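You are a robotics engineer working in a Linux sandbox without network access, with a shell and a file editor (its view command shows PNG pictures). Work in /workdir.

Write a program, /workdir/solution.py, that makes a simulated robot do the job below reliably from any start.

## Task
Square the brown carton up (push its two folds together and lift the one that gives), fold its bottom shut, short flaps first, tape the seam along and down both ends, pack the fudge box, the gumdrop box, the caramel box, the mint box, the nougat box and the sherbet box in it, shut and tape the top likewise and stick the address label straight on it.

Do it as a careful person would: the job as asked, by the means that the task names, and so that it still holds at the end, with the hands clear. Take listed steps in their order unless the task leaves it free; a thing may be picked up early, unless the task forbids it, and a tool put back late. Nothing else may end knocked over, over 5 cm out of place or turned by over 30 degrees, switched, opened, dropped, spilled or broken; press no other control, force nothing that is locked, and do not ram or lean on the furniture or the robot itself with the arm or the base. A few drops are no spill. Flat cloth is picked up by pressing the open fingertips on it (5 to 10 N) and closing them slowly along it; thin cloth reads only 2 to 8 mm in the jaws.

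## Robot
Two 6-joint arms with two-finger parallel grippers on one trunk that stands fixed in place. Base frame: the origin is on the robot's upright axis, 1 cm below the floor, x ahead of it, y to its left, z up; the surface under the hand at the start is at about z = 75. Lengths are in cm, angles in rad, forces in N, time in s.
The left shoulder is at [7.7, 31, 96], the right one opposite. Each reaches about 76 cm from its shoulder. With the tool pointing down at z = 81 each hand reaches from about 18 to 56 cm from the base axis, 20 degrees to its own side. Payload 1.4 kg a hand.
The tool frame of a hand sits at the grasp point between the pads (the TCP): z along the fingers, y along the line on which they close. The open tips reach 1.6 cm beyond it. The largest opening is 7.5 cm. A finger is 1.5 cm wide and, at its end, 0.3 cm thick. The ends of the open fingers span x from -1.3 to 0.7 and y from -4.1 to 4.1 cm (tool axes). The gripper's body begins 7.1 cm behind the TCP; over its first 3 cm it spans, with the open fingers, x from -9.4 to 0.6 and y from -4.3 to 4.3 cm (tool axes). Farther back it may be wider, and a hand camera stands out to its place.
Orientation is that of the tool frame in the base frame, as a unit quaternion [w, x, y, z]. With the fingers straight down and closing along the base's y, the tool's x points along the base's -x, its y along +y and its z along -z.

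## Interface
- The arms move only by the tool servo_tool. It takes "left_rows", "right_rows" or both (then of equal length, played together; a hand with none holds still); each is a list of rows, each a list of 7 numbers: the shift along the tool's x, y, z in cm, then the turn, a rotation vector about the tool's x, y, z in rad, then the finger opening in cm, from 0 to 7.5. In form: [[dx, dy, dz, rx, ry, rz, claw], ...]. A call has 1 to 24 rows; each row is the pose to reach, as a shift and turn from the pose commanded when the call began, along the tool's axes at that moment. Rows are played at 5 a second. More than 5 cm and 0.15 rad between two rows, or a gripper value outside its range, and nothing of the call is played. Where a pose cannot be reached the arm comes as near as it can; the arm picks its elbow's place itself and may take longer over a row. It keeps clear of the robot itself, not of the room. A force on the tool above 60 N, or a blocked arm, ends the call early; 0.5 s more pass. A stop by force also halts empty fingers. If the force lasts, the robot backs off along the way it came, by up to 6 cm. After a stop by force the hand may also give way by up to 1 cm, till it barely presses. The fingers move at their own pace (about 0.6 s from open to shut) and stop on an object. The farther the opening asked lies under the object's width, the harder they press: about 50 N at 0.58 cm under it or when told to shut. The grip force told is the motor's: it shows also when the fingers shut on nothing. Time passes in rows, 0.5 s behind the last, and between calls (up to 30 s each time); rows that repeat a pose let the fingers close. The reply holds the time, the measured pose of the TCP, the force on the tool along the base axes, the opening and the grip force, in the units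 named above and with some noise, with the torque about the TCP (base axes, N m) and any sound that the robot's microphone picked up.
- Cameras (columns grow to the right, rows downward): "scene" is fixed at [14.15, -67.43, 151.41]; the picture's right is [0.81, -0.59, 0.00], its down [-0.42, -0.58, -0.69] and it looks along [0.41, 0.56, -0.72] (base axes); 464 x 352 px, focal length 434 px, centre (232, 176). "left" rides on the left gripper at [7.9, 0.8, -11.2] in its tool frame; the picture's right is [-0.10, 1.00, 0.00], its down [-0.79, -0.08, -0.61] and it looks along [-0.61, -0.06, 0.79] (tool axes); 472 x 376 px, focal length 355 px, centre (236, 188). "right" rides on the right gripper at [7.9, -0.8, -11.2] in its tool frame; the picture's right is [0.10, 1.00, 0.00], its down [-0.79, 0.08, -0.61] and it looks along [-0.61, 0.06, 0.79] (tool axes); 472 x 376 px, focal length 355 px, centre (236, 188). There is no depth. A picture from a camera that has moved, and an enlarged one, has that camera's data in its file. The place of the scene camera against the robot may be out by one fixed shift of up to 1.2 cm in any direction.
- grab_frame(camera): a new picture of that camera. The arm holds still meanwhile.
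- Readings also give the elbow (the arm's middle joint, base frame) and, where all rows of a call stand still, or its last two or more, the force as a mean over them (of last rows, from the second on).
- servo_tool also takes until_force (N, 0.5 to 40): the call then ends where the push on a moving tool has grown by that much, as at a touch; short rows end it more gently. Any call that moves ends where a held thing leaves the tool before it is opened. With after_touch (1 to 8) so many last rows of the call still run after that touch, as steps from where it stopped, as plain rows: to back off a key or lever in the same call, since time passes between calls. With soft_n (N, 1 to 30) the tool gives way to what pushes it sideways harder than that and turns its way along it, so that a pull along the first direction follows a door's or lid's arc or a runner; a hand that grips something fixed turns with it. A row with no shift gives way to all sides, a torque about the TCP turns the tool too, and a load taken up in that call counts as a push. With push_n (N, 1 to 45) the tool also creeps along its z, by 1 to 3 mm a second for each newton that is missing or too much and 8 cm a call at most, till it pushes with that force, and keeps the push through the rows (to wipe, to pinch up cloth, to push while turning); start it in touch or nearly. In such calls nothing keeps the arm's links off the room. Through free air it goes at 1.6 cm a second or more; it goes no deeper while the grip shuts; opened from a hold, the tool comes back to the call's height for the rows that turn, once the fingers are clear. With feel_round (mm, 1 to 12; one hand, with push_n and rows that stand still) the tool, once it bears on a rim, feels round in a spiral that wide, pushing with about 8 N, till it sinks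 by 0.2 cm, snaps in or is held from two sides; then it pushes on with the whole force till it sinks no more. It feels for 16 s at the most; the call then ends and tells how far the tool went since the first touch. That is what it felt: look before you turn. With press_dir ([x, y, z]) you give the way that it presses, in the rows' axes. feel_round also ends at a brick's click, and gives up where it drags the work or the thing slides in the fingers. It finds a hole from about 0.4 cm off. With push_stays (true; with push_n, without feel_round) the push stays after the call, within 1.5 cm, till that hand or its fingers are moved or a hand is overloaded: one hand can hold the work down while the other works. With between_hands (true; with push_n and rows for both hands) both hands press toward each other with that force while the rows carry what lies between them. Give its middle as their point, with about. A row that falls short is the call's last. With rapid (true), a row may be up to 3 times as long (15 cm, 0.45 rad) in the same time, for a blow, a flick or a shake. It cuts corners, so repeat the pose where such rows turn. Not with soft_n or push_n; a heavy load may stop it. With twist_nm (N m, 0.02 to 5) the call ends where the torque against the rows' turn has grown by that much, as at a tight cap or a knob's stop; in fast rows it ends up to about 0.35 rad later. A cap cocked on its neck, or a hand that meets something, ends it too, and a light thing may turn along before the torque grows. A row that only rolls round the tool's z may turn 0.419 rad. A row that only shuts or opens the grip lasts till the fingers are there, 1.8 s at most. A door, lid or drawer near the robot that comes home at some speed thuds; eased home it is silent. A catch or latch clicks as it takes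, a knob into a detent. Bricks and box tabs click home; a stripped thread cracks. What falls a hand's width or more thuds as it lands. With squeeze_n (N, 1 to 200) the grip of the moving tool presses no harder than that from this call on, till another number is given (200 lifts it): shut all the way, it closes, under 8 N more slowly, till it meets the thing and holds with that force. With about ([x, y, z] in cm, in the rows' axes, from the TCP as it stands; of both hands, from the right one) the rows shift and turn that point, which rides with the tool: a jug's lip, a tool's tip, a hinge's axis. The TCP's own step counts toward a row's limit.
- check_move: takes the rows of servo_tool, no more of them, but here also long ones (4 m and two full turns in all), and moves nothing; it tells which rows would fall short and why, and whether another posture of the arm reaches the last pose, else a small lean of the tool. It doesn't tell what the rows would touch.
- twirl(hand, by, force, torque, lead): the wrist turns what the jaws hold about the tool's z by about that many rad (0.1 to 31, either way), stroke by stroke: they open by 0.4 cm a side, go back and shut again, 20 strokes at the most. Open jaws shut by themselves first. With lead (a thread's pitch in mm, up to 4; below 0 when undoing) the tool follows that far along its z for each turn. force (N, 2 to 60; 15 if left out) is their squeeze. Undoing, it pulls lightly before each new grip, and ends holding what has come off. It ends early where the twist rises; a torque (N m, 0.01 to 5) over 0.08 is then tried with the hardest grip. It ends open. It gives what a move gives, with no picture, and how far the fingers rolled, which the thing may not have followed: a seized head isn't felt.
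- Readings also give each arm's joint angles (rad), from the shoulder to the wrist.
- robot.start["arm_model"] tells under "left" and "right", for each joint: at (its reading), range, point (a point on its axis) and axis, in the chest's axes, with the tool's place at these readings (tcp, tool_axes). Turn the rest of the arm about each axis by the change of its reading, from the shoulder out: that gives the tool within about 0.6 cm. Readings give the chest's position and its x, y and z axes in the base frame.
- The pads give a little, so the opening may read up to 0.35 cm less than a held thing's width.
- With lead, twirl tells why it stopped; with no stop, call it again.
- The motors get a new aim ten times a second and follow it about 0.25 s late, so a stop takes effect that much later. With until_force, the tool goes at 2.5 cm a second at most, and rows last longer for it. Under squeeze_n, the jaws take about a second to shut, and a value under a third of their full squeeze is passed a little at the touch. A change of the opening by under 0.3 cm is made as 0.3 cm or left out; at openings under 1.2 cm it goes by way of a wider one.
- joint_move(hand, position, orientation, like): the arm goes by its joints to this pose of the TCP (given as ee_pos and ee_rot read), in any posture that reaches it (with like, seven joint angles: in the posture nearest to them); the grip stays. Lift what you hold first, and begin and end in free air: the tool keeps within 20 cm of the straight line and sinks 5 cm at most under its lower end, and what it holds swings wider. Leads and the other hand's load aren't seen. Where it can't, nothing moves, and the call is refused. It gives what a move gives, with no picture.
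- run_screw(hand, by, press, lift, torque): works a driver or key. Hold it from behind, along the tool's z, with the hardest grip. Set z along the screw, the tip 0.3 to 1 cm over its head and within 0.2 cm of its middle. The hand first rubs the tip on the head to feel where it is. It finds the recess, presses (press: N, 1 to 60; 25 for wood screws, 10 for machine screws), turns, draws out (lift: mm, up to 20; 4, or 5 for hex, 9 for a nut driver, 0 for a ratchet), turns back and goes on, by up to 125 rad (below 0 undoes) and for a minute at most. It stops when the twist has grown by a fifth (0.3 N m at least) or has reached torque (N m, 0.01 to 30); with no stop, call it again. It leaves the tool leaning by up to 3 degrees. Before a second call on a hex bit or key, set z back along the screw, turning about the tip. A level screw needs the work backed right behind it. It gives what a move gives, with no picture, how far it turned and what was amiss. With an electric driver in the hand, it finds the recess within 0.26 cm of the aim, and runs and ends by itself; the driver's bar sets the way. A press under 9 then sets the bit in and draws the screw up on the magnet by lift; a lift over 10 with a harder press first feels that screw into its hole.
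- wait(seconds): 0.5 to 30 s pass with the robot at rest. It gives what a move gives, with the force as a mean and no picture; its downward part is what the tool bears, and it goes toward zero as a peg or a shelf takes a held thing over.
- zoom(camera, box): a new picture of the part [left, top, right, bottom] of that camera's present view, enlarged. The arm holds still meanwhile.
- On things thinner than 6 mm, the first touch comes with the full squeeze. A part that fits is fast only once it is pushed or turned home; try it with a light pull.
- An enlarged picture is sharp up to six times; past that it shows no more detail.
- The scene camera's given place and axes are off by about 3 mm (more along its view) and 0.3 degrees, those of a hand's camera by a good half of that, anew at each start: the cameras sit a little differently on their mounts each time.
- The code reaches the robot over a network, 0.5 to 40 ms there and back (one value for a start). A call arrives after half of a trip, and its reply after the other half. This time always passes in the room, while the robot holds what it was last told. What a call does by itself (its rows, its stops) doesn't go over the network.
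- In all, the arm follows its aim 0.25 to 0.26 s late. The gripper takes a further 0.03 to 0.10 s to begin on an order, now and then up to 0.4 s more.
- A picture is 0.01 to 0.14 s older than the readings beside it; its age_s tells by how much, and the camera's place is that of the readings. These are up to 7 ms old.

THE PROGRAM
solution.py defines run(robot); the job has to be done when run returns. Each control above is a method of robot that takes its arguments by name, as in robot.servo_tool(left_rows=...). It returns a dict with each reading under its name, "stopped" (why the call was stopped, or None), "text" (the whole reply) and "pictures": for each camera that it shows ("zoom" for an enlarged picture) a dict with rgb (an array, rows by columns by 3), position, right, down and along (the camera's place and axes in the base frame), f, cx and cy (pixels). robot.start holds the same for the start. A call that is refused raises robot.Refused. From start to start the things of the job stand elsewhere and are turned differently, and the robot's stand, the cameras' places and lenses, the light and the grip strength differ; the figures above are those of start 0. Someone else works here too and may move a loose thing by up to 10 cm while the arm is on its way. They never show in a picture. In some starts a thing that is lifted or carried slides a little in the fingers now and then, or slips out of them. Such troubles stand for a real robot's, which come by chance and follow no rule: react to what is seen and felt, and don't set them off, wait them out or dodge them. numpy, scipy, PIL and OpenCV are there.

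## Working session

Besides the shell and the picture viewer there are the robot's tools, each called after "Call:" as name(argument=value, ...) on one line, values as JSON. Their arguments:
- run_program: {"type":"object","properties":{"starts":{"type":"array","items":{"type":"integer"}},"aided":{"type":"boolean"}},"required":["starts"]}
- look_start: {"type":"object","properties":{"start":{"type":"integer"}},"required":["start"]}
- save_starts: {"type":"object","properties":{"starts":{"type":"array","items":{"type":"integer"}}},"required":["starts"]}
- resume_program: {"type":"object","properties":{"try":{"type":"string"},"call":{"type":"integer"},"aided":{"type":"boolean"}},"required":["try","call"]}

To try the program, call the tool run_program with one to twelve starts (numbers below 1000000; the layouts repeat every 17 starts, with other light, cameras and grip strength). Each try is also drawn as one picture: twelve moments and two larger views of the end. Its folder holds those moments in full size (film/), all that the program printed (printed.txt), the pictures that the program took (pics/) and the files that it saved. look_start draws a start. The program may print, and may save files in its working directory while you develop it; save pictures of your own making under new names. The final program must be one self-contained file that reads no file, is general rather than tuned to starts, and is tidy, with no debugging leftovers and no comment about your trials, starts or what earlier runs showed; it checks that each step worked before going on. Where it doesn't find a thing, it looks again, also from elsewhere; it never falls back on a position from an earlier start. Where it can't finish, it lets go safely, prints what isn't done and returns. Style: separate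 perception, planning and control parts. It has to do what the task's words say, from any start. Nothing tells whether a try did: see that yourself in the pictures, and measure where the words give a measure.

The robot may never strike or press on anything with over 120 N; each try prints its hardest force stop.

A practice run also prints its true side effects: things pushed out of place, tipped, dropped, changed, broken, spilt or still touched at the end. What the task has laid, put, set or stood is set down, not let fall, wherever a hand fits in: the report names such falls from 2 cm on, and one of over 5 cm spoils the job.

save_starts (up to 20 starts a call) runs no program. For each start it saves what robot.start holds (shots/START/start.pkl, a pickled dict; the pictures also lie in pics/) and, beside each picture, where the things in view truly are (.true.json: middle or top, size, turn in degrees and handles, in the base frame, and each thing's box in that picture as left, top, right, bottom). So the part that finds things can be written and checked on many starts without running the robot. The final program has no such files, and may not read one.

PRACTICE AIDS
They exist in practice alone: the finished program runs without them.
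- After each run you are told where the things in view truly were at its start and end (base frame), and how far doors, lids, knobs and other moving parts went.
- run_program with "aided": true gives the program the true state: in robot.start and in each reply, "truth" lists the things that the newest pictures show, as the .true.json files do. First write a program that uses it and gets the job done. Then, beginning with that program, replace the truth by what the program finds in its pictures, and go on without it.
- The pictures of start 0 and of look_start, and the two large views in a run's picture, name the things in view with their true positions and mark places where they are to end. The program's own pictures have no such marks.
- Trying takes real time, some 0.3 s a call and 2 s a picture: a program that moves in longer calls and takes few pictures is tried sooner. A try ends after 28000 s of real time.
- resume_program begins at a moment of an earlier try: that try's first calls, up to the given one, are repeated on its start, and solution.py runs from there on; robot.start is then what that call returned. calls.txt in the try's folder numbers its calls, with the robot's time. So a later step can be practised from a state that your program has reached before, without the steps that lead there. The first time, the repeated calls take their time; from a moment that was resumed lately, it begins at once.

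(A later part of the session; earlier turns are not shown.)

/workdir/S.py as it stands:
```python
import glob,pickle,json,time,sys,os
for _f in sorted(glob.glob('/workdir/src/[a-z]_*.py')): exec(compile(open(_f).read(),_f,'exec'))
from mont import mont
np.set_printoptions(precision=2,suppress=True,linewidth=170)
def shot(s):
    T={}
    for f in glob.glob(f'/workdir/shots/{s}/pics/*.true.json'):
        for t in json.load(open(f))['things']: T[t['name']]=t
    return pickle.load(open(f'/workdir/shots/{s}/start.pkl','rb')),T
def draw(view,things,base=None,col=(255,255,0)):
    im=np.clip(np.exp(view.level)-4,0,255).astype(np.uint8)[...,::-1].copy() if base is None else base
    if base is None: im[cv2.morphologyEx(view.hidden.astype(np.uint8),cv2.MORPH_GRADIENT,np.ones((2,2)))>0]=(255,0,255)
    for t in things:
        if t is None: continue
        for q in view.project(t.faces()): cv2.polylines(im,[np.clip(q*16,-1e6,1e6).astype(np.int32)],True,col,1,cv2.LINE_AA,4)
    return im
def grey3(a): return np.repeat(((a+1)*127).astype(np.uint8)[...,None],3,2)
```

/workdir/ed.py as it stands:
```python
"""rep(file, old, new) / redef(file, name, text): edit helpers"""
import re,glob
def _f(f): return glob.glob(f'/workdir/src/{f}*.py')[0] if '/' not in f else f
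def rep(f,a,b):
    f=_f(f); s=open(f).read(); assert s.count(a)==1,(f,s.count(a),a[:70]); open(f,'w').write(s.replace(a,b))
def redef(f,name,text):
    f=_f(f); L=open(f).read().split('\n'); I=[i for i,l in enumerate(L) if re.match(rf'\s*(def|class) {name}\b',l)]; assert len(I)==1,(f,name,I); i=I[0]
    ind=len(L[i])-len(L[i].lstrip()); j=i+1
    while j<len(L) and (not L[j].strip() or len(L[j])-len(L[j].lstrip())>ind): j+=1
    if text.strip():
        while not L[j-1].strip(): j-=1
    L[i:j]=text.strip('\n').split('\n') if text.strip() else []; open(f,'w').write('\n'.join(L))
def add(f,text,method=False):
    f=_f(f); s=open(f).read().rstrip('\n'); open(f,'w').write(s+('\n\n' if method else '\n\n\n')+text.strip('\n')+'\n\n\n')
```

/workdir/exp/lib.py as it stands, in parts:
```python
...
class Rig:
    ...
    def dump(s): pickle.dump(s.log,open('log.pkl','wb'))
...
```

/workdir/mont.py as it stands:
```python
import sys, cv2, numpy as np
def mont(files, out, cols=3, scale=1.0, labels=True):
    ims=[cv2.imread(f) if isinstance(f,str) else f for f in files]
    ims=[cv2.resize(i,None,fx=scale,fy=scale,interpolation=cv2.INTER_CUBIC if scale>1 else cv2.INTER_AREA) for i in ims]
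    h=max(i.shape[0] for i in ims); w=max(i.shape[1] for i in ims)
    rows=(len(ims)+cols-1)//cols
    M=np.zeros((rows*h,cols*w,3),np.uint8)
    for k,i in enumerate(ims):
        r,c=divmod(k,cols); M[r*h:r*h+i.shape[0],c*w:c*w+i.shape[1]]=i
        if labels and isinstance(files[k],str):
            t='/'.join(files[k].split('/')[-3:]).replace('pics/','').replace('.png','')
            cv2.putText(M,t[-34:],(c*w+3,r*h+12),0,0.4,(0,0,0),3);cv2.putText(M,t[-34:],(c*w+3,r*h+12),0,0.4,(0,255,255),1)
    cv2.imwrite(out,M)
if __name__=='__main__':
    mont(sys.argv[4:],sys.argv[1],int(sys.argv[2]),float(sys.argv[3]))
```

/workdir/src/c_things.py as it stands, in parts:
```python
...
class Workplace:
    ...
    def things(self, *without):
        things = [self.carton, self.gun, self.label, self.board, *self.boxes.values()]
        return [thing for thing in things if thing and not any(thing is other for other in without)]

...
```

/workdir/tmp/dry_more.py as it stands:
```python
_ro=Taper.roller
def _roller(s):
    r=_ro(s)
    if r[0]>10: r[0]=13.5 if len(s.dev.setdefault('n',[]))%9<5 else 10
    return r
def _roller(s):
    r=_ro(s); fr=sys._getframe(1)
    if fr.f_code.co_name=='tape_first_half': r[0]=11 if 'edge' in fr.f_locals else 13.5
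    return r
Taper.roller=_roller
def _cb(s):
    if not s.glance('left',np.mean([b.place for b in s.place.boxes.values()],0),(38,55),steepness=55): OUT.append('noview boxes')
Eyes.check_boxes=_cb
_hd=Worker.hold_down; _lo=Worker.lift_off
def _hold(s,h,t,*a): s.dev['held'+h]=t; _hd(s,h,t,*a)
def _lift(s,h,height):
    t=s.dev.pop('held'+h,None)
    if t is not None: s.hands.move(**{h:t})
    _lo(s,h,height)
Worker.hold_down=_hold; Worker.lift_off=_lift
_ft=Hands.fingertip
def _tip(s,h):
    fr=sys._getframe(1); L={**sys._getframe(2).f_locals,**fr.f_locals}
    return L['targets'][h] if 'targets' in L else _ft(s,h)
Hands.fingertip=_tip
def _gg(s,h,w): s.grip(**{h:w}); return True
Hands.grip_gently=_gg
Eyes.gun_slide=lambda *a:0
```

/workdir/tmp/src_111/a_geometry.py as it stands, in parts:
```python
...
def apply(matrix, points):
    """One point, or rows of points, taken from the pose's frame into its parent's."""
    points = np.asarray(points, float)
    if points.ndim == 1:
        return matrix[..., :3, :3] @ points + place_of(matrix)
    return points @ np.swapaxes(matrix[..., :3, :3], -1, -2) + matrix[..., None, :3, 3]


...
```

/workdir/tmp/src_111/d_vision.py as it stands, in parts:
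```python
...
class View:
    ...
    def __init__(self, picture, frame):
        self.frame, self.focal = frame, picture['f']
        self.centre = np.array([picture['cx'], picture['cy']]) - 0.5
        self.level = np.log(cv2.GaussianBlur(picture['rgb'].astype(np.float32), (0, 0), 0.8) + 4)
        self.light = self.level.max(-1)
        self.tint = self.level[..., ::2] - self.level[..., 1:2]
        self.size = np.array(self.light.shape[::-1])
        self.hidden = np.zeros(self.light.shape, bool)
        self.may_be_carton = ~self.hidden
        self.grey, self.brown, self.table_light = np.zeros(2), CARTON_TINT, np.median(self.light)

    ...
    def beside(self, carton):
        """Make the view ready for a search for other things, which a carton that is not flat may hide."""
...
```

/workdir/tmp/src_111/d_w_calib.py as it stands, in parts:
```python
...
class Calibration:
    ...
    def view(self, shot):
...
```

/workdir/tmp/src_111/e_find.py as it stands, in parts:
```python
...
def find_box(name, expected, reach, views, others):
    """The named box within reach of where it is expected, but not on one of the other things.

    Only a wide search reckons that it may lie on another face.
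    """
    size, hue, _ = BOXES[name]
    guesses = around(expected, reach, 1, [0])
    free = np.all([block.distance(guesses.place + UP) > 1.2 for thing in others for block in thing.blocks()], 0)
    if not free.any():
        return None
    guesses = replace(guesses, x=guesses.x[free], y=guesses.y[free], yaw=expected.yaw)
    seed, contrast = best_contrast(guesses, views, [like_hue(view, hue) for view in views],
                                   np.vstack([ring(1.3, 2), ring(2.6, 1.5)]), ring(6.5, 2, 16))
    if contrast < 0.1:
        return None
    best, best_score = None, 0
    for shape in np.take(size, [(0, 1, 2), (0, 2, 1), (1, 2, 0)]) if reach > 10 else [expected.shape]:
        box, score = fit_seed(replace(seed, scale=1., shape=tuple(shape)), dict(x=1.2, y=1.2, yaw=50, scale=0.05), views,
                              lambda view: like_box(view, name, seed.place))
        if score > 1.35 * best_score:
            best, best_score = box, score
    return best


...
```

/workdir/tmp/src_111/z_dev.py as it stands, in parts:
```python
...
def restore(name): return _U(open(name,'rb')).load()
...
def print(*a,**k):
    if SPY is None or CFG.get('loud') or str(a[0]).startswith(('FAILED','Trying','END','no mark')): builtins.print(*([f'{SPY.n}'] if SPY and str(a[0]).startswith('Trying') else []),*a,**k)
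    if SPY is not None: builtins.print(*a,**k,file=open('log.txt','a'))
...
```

View /workdir/tmp/m.png

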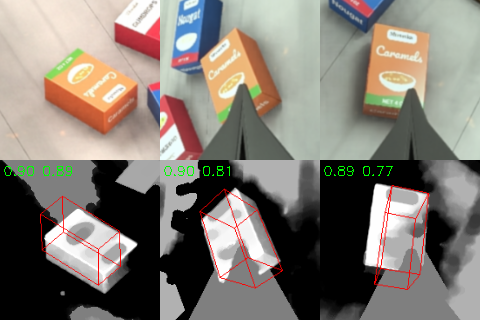

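```bash
cd /workdir && export PYTHONPATH=$PYTHONPATH:. OMP_NUM_THREADS=1 OPENBLAS_NUM_THREADS=1 && cat > tmp/bs.py <<'E'
from S import *
import S,sys,glob,pickle,time
from multiprocessing import Pool
def one(f):
    try: d=restore(f)
    except Exception as e: return None
    if d['name']!='look_at_box': return None
    n=d['a'][0]; P=d['before']; box=P.boxes[n]; t=d['truth'].get(n+' box')
    if not t: return None
    rec=[]; fs=S.fit_seed
    def g(*a):
        r=fs(*a); rec.append(r); return r
    S.fit_seed=g
    views=[d['cal'].view(sh) for sh in d['shots'] if sh.camera!='scene']+[d['cal'].view([sh for sh in d['shots'] if sh.camera=='scene'][-1])]
    r=d['r'] or box
    t0=time.time()
    find_box(n,r,10.5,[w.beside(P.carton) for w in views],P.things(box)); S.fit_seed=fs
    c=apply(d['G'],t['centre'])
    if not rec: return None
    h=2*(c[2]-box.table); k=int(np.argmin(np.abs(np.sort(t['size'])-h)))
    return f,n,k,[round(s,3) for b,s in rec],[round(b.scale,2) if b else None for b,s in rec],time.time()-t0
files=[f for r in sys.argv[1:] for f in sorted(glob.glob(f'runs/{r}_*/look*.pkl'))]
with Pool(2) as p: R=[r for r in p.map(one,files,8) if r]
pickle.dump(R,open('tmp/bs.pkl','wb'))
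print(len(R),np.mean([r[-1] for r in R]))
rat=lambda r:max(s for i,s in enumerate(r[3]) if i!=r[2])/max(r[3][r[2]],1e-3)
fl=[r for r in R if r[2]==0]
print('flat',len(fl),np.percentile([rat(r) for r in fl],[10,50,90,99]).round(2))
for r in sorted(fl,key=rat)[-6:]: print(r[:-1])
for r in R:
    if r[2]: print(r[:-1])
E
time python tmp/bs.py 107 108 2>&1 | sed 's/np.float64//g; s/np.float32//g' | cut -c1-150 | tail -40
```

```text
236 1.5222040525937484
flat 228 [0.64 0.74 0.83 0.96]
('runs/108_start127/look0273.pkl', 'nougat', 0, [(157.953), (146.408), (97.844)], [(1.05), (1.11), (1.12)])
('runs/108_start127/look0824.pkl', 'nougat', 0, [(145.981), (137.121), (81.857)], [(1.09), (1.04), (0.99)])
('runs/108_start126/look0147.pkl', 'fudge', 0, [(31.041), (29.777), (28.429)], [(1.01), (1.0), (1.09)])
('runs/108_start119/look0231.pkl', 'nougat', 0, [(46.888), (43.236), (45.251)], [(1.02), (0.94), (1.17)])
('runs/108_start106/look0138.pkl', 'gumdrop', 0, [(108.864), (108.378), (78.617)], [(1.05), (0.97), (0.86)])
('runs/108_start131/look0682.pkl', 'gumdrop', 0, [(86.142), (86.386), (63.186)], [(0.99), (1.0), (1.06)])
('runs/108_start133/look0217.pkl', 'nougat', 1, [0, (61.194), 0], [None, (0.92), None])
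('runs/108_start133/look0222.pkl', 'nougat', 1, [(81.999), (111.674), (52.008)], [(0.96), (0.93), (0.9)])
('runs/108_start133/look0273.pkl', 'nougat', 1, [(160.358), (201.941), (55.483)], [(0.9), (0.92), (0.86)])
('runs/108_start133/look0283.pkl', 'nougat', 1, [(125.816), (173.822), (76.698)], [(0.9), (0.91), (0.86)])
('runs/108_start133/look0588.pkl', 'sherbet', 1, [0, (146.592), 0], [None, (0.92), None])
('runs/108_start133/look0593.pkl', 'sherbet', 1, [0, (84.737), (36.068)], [None, (0.93), (0.85)])
('runs/108_start133/look0674.pkl', 'sherbet', 1, [(109.634), (149.607), (100.99)], [(0.97), (0.93), (0.87)])
('runs/108_start133/look0679.pkl', 'sherbet', 1, [(62.421), (93.223), (55.646)], [(0.85), (0.93), (0.9)])
real	3m8.776s
user	5m52.991s
sys	0m13.824s
```

```bash
cd /workdir && export PYTHONPATH=$PYTHONPATH:. OMP_NUM_THREADS=1 OPENBLAS_NUM_THREADS=1 && python - <<'E'
from ed import *
rep('e_','''    Only a wide search reckons that it may lie on another face.
''','''    It is taken to lie flat unless another face fits clearly better.
''')
rep('e_',"(1, 2, 0)]) if reach > 10 else [expected.shape]:","(1, 2, 0)]):")
rep('e_',"if score > 1.35 * best_score:","if score > 1.2 * best_score:")
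E
./show pack_box packing_spots plan_packing; sed -n '/^#10/,/^#16/p' runs/108_start120/log.txt | grep "pack_box\| in: \|see(" | cut -c1-170
```

```text
# j_job.py
    def pack_box(self, name):
        hands, place = self.hands, self.place
        box = self.eyes.look_at_box(name)
        if place.carton.holds(box):
            return
        packed = packing_place(place.carton, box)
        try:
            pick, load, entry, put = self.plan_packing(box, packed)
        except NoWay:
            self.fetch_box(name, busy_ground(self.packing_area()))
            return
        with self.carrying_box(name, 'left', pick, load):
            hands.travel('left', entry[0], self.room(box), step=3)
            hands.move(left=entry[1:], step=1.5)
            put = pose(place_of(entry[-1] - hands.tool('left')) * [1, 1, 0.5]) @ put
            hands.move(left=put, step=0.8)
        place.boxes[name] = replace(box.moved_to(place.carton.frame @ packed.frame), table=place.table + packed.table)
        hands.grip(left=hands.opening('left') + 1)
        hands.move(left=[shift(z=2) @ put, *entry[-2::-1]], step=2)
# j_job.py
    def plan_packing(self, box, packed):
        """The hand leans toward the middle, as the open fingers are wider than the box."""
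        arm, carton = self.hands.arm['left'], self.place.carton
        release, panels = box.size[1] + 0.8, carton.blocks()[:8]
        tilt, turn, closer = grid([-6, -3, 0, 3, 6, 9, 12], [0, 180], [0, 0.35, 0.7] if packed.x < 3 else [0])
        goals = (carton.frame @ packed.frame @ shift(closer, 0, 0.3 + 0.07 * np.abs(tilt))
                 @ rot_x(7 * np.sign(packed.y)) @ rot_y(tilt) @ rot_z(turn))
        room, entrance = (self.room(box, carton).plus(panels[::2], spare=0.2).plus(panels[1::2], spare=vec(0, spare, 0.3))
                          for spare in ((0.7, 1) if packed.x < 3 else (2, 2)))
        index, pick, put = plan_transfer(arm, box, goals, -0.006 * np.abs(tilt) - 0.15 * closer,
                                         self.room_round(box), room, release, neat=True)
        load = box_load(box, inverse(put) @ goals[index])
        return pick, load, plan_entry(arm, carton, put, max(1.8, 4.4 - packed.table), entrance, release), put
   691 . pack_box:13 | l tip 7.6 2.9 4.8 lag 0.5 0.3 0.7 F -5 1 -0 g5.3/5
   692 . pack_box:15 | l tip 9.0 3.2 2.7 lag -0.3 0.2 -0.7 F -5 -0 3 g5.3/4
   694 . pack_box:18 | l tip 2.2 1.7 22.2 lag -0.0 -0.0 0.1 F -0 1 -2 g6.3/0
  697 see(46.3,6.0,-31) c88 F-2 L-20 | T(45.8,6.0,-32) t0 c88 ft-2 lt-17
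   697 in: f[ 7.7  3.1 -2.8]0/0
   764 . pack_box:13 | l tip -1.5 -3.1 4.9 lag -0.0 -0.1 0.3 F -4 1 0 g5.2/3
   765 . pack_box:15 | l tip -1.6 -3.2 1.2 lag 0.1 -0.1 0.3 F 0 1 1 g5.2/3
   767 . pack_box:18 | l tip 0.1 -1.8 22.0 lag -0.0 0.2 0.2 F 4 -0 1 g6.2/0
  770 see(46.3,5.9,-31) c88 F-2 L-20 | T(45.8,6.0,-32) t0 c88 ft-2 lt-17
   770 in: f[ 7.7  3.1 -2.8]0/0 g[-1.  -2.9 -3.2]-1/3
   788 . pack_box:13 | l tip 7.9 -1.7 5.9 lag 0.9 -0.1 1.0 F -3 1 1 g4.1/7
   789 . pack_box:15 | l tip 10.4 -1.8 4.9 lag -0.8 -0.2 -1.3 F -4 0 4 g4.1/7
   791 . pack_box:18 | l tip 4.3 -1.0 22.4 lag 0.0 0.0 -0.0 F -2 -1 -2 g5.2/0
  794 see(49.2,4.4,-31) c88 L-20 | T(48.7,4.3,-32) t0 c88 ft-2 lt-17
   794 in: f[ 7.6  3.2 -2.8]0/0 g[-1.1 -2.9 -3.2]-1/3 c[ 8.1 -1.7 -2.9]0/0
   826 . pack_box:13 | l tip -1.7 2.7 5.0 lag 0.0 0.2 0.2 F -2 -0 -0 g4.6/4
   827 . pack_box:15 | l tip -1.6 3.1 1.5 lag -0.1 0.1 0.0 F -2 -0 2 g4.6/4
   829 . pack_box:18 | l tip 0.4 1.6 22.4 lag -0.1 -0.0 -0.1 F 4 0 0 g5.6/0
  832 see(49.0,4.4,-31) c89 L-20 | T(48.6,4.3,-32) t0 c88 ft-2 lt-17
   832 in: f[ 7.6  3.3 -2.8]0/0 g[-0.8 -3.4 -3.2]1/3 c[ 8.1 -1.7 -2.9]0/0 m[-0.9  3.1 -3.5]0/3
   909 . pack_box:13 | l tip 7.4 3.0 6.4 lag 0.4 0.2 0.5 F -6 0 0 g4.2/5
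   910 . pack_box:15 | l tip 7.9 3.2 5.2 lag 0.2 0.2 0.1 F -4 -0 1 g4.2/5
   912 . pack_box:18 | l tip 2.2 1.8 22.0 lag -0.0 -0.2 0.2 F -1 0 -1 g5.2/0
  915 see(49.0,4.3,-31) c89 F-2 L-20 | T(48.6,4.3,-32) t0 c88 ft-2 lt-17
   915 in: f[ 7.6  3.3 -2.8]0/0 g[-0.8 -3.4 -3.2]1/3 c[ 8.1 -1.7 -2.9]0/0 m[-0.9  3.1 -3.5]0/3 n[7.5 3.  0.5]-1/0
   945 . pack_box:13 | l tip 8.0 -1.8 8.0 lag 0.2 -0.2 0.1 F -5 1 2 g5.0/2
   946 . pack_box:15 | l tip 8.9 -2.0 7.8 lag -0.5 -0.2 -1.4 F -5 2 5 g5.0/3
   948 . pack_box:18 | l tip 3.3 -1.1 22.3 lag -0.0 0.0 0.1 F 1 -1 -2 g6.0/0
  951 see(50.0,3.9,-31) c89 F-2 L-20 | T(49.5,3.8,-31) t0 c88 ft-2 lt-17
   951 in: f[ 7.6  3.2 -2.8]0/0 g[-0.8 -3.4 -3.2]2/3 c[ 8.  -1.9 -2.9]0/0 m[-1.   3.  -3.5]0/3 n[7.7 3.1 0.5]1/0 s[ 8.2 -2.   0.4]0/3
```

```bash
cd /workdir && ./show packing_place carrying_box
```

```text
# g_plans.py
def packing_place(carton, box):
    """The next box as it is to lie, in the carton's frame.

    The right end takes two stacks of two, and the two lowest boxes go before them. The left end stays
    empty, so that its flap can be pushed far in.
    """
    count, (length, width, _) = len(carton.contents), box.size
    side = (1, -1, -1, 1, 1, -1)[count]
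    right_end = carton.length / 2 - 0.5
    if count in (1, 3):
        right_end -= carton.contents[0].size[0] + (1.5 if side > 0 else 0.9)
    packed = replace(box, x=right_end - length / 2, y=side * (width / 2 + 0.6), table=2 * CARD, yaw=0)
    if count < 4:
        return packed
    under = carton.contents[1 - side]
    return replace(packed, x=packed.x - 0.4, y=under.y, table=under.table + under.size[2])
# j_job.py
    def carrying_box(self, name, hand, pick, load):
        """After trouble on the way the box is put back or, if it has slipped out, expected under the hand."""
        hands, box = self.hands, self.place.boxes[name]
        self.take_box(name, hand, pick)
        hands.load[hand] = load
        try:
            yield
        except Trouble:
            with contextlib.suppress(Trouble):
                if hands.holds(hand):
                    hands.travel(hand, shift(z=5) @ pick, self.room(box), step=3)
                    hands.move(**{hand: pick}, step=1.2)
            x, y, _ = place_of(hands.tool(hand))
            self.place.boxes[name] = replace(box, x=x, y=y, table=self.place.table)
            self.eyes.fallen.append(self.place.boxes[name])
            raise
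        finally:
            hands.load[hand] = None
```

```bash
cd /workdir && export PYTHONPATH=$PYTHONPATH:. OMP_NUM_THREADS=1 OPENBLAS_NUM_THREADS=1 && python - <<'E'
from ed import *
rep('g_',"x=packed.x - 0.4, y=under.y, table","x=packed.x - 0.4, y=max(packed.y, under.y, key=abs), table")
E
./build && python dry.py 1 14
```

```text
1 (45,-18,-49) 21s real
14 (44,-11,-42) 20s real
```

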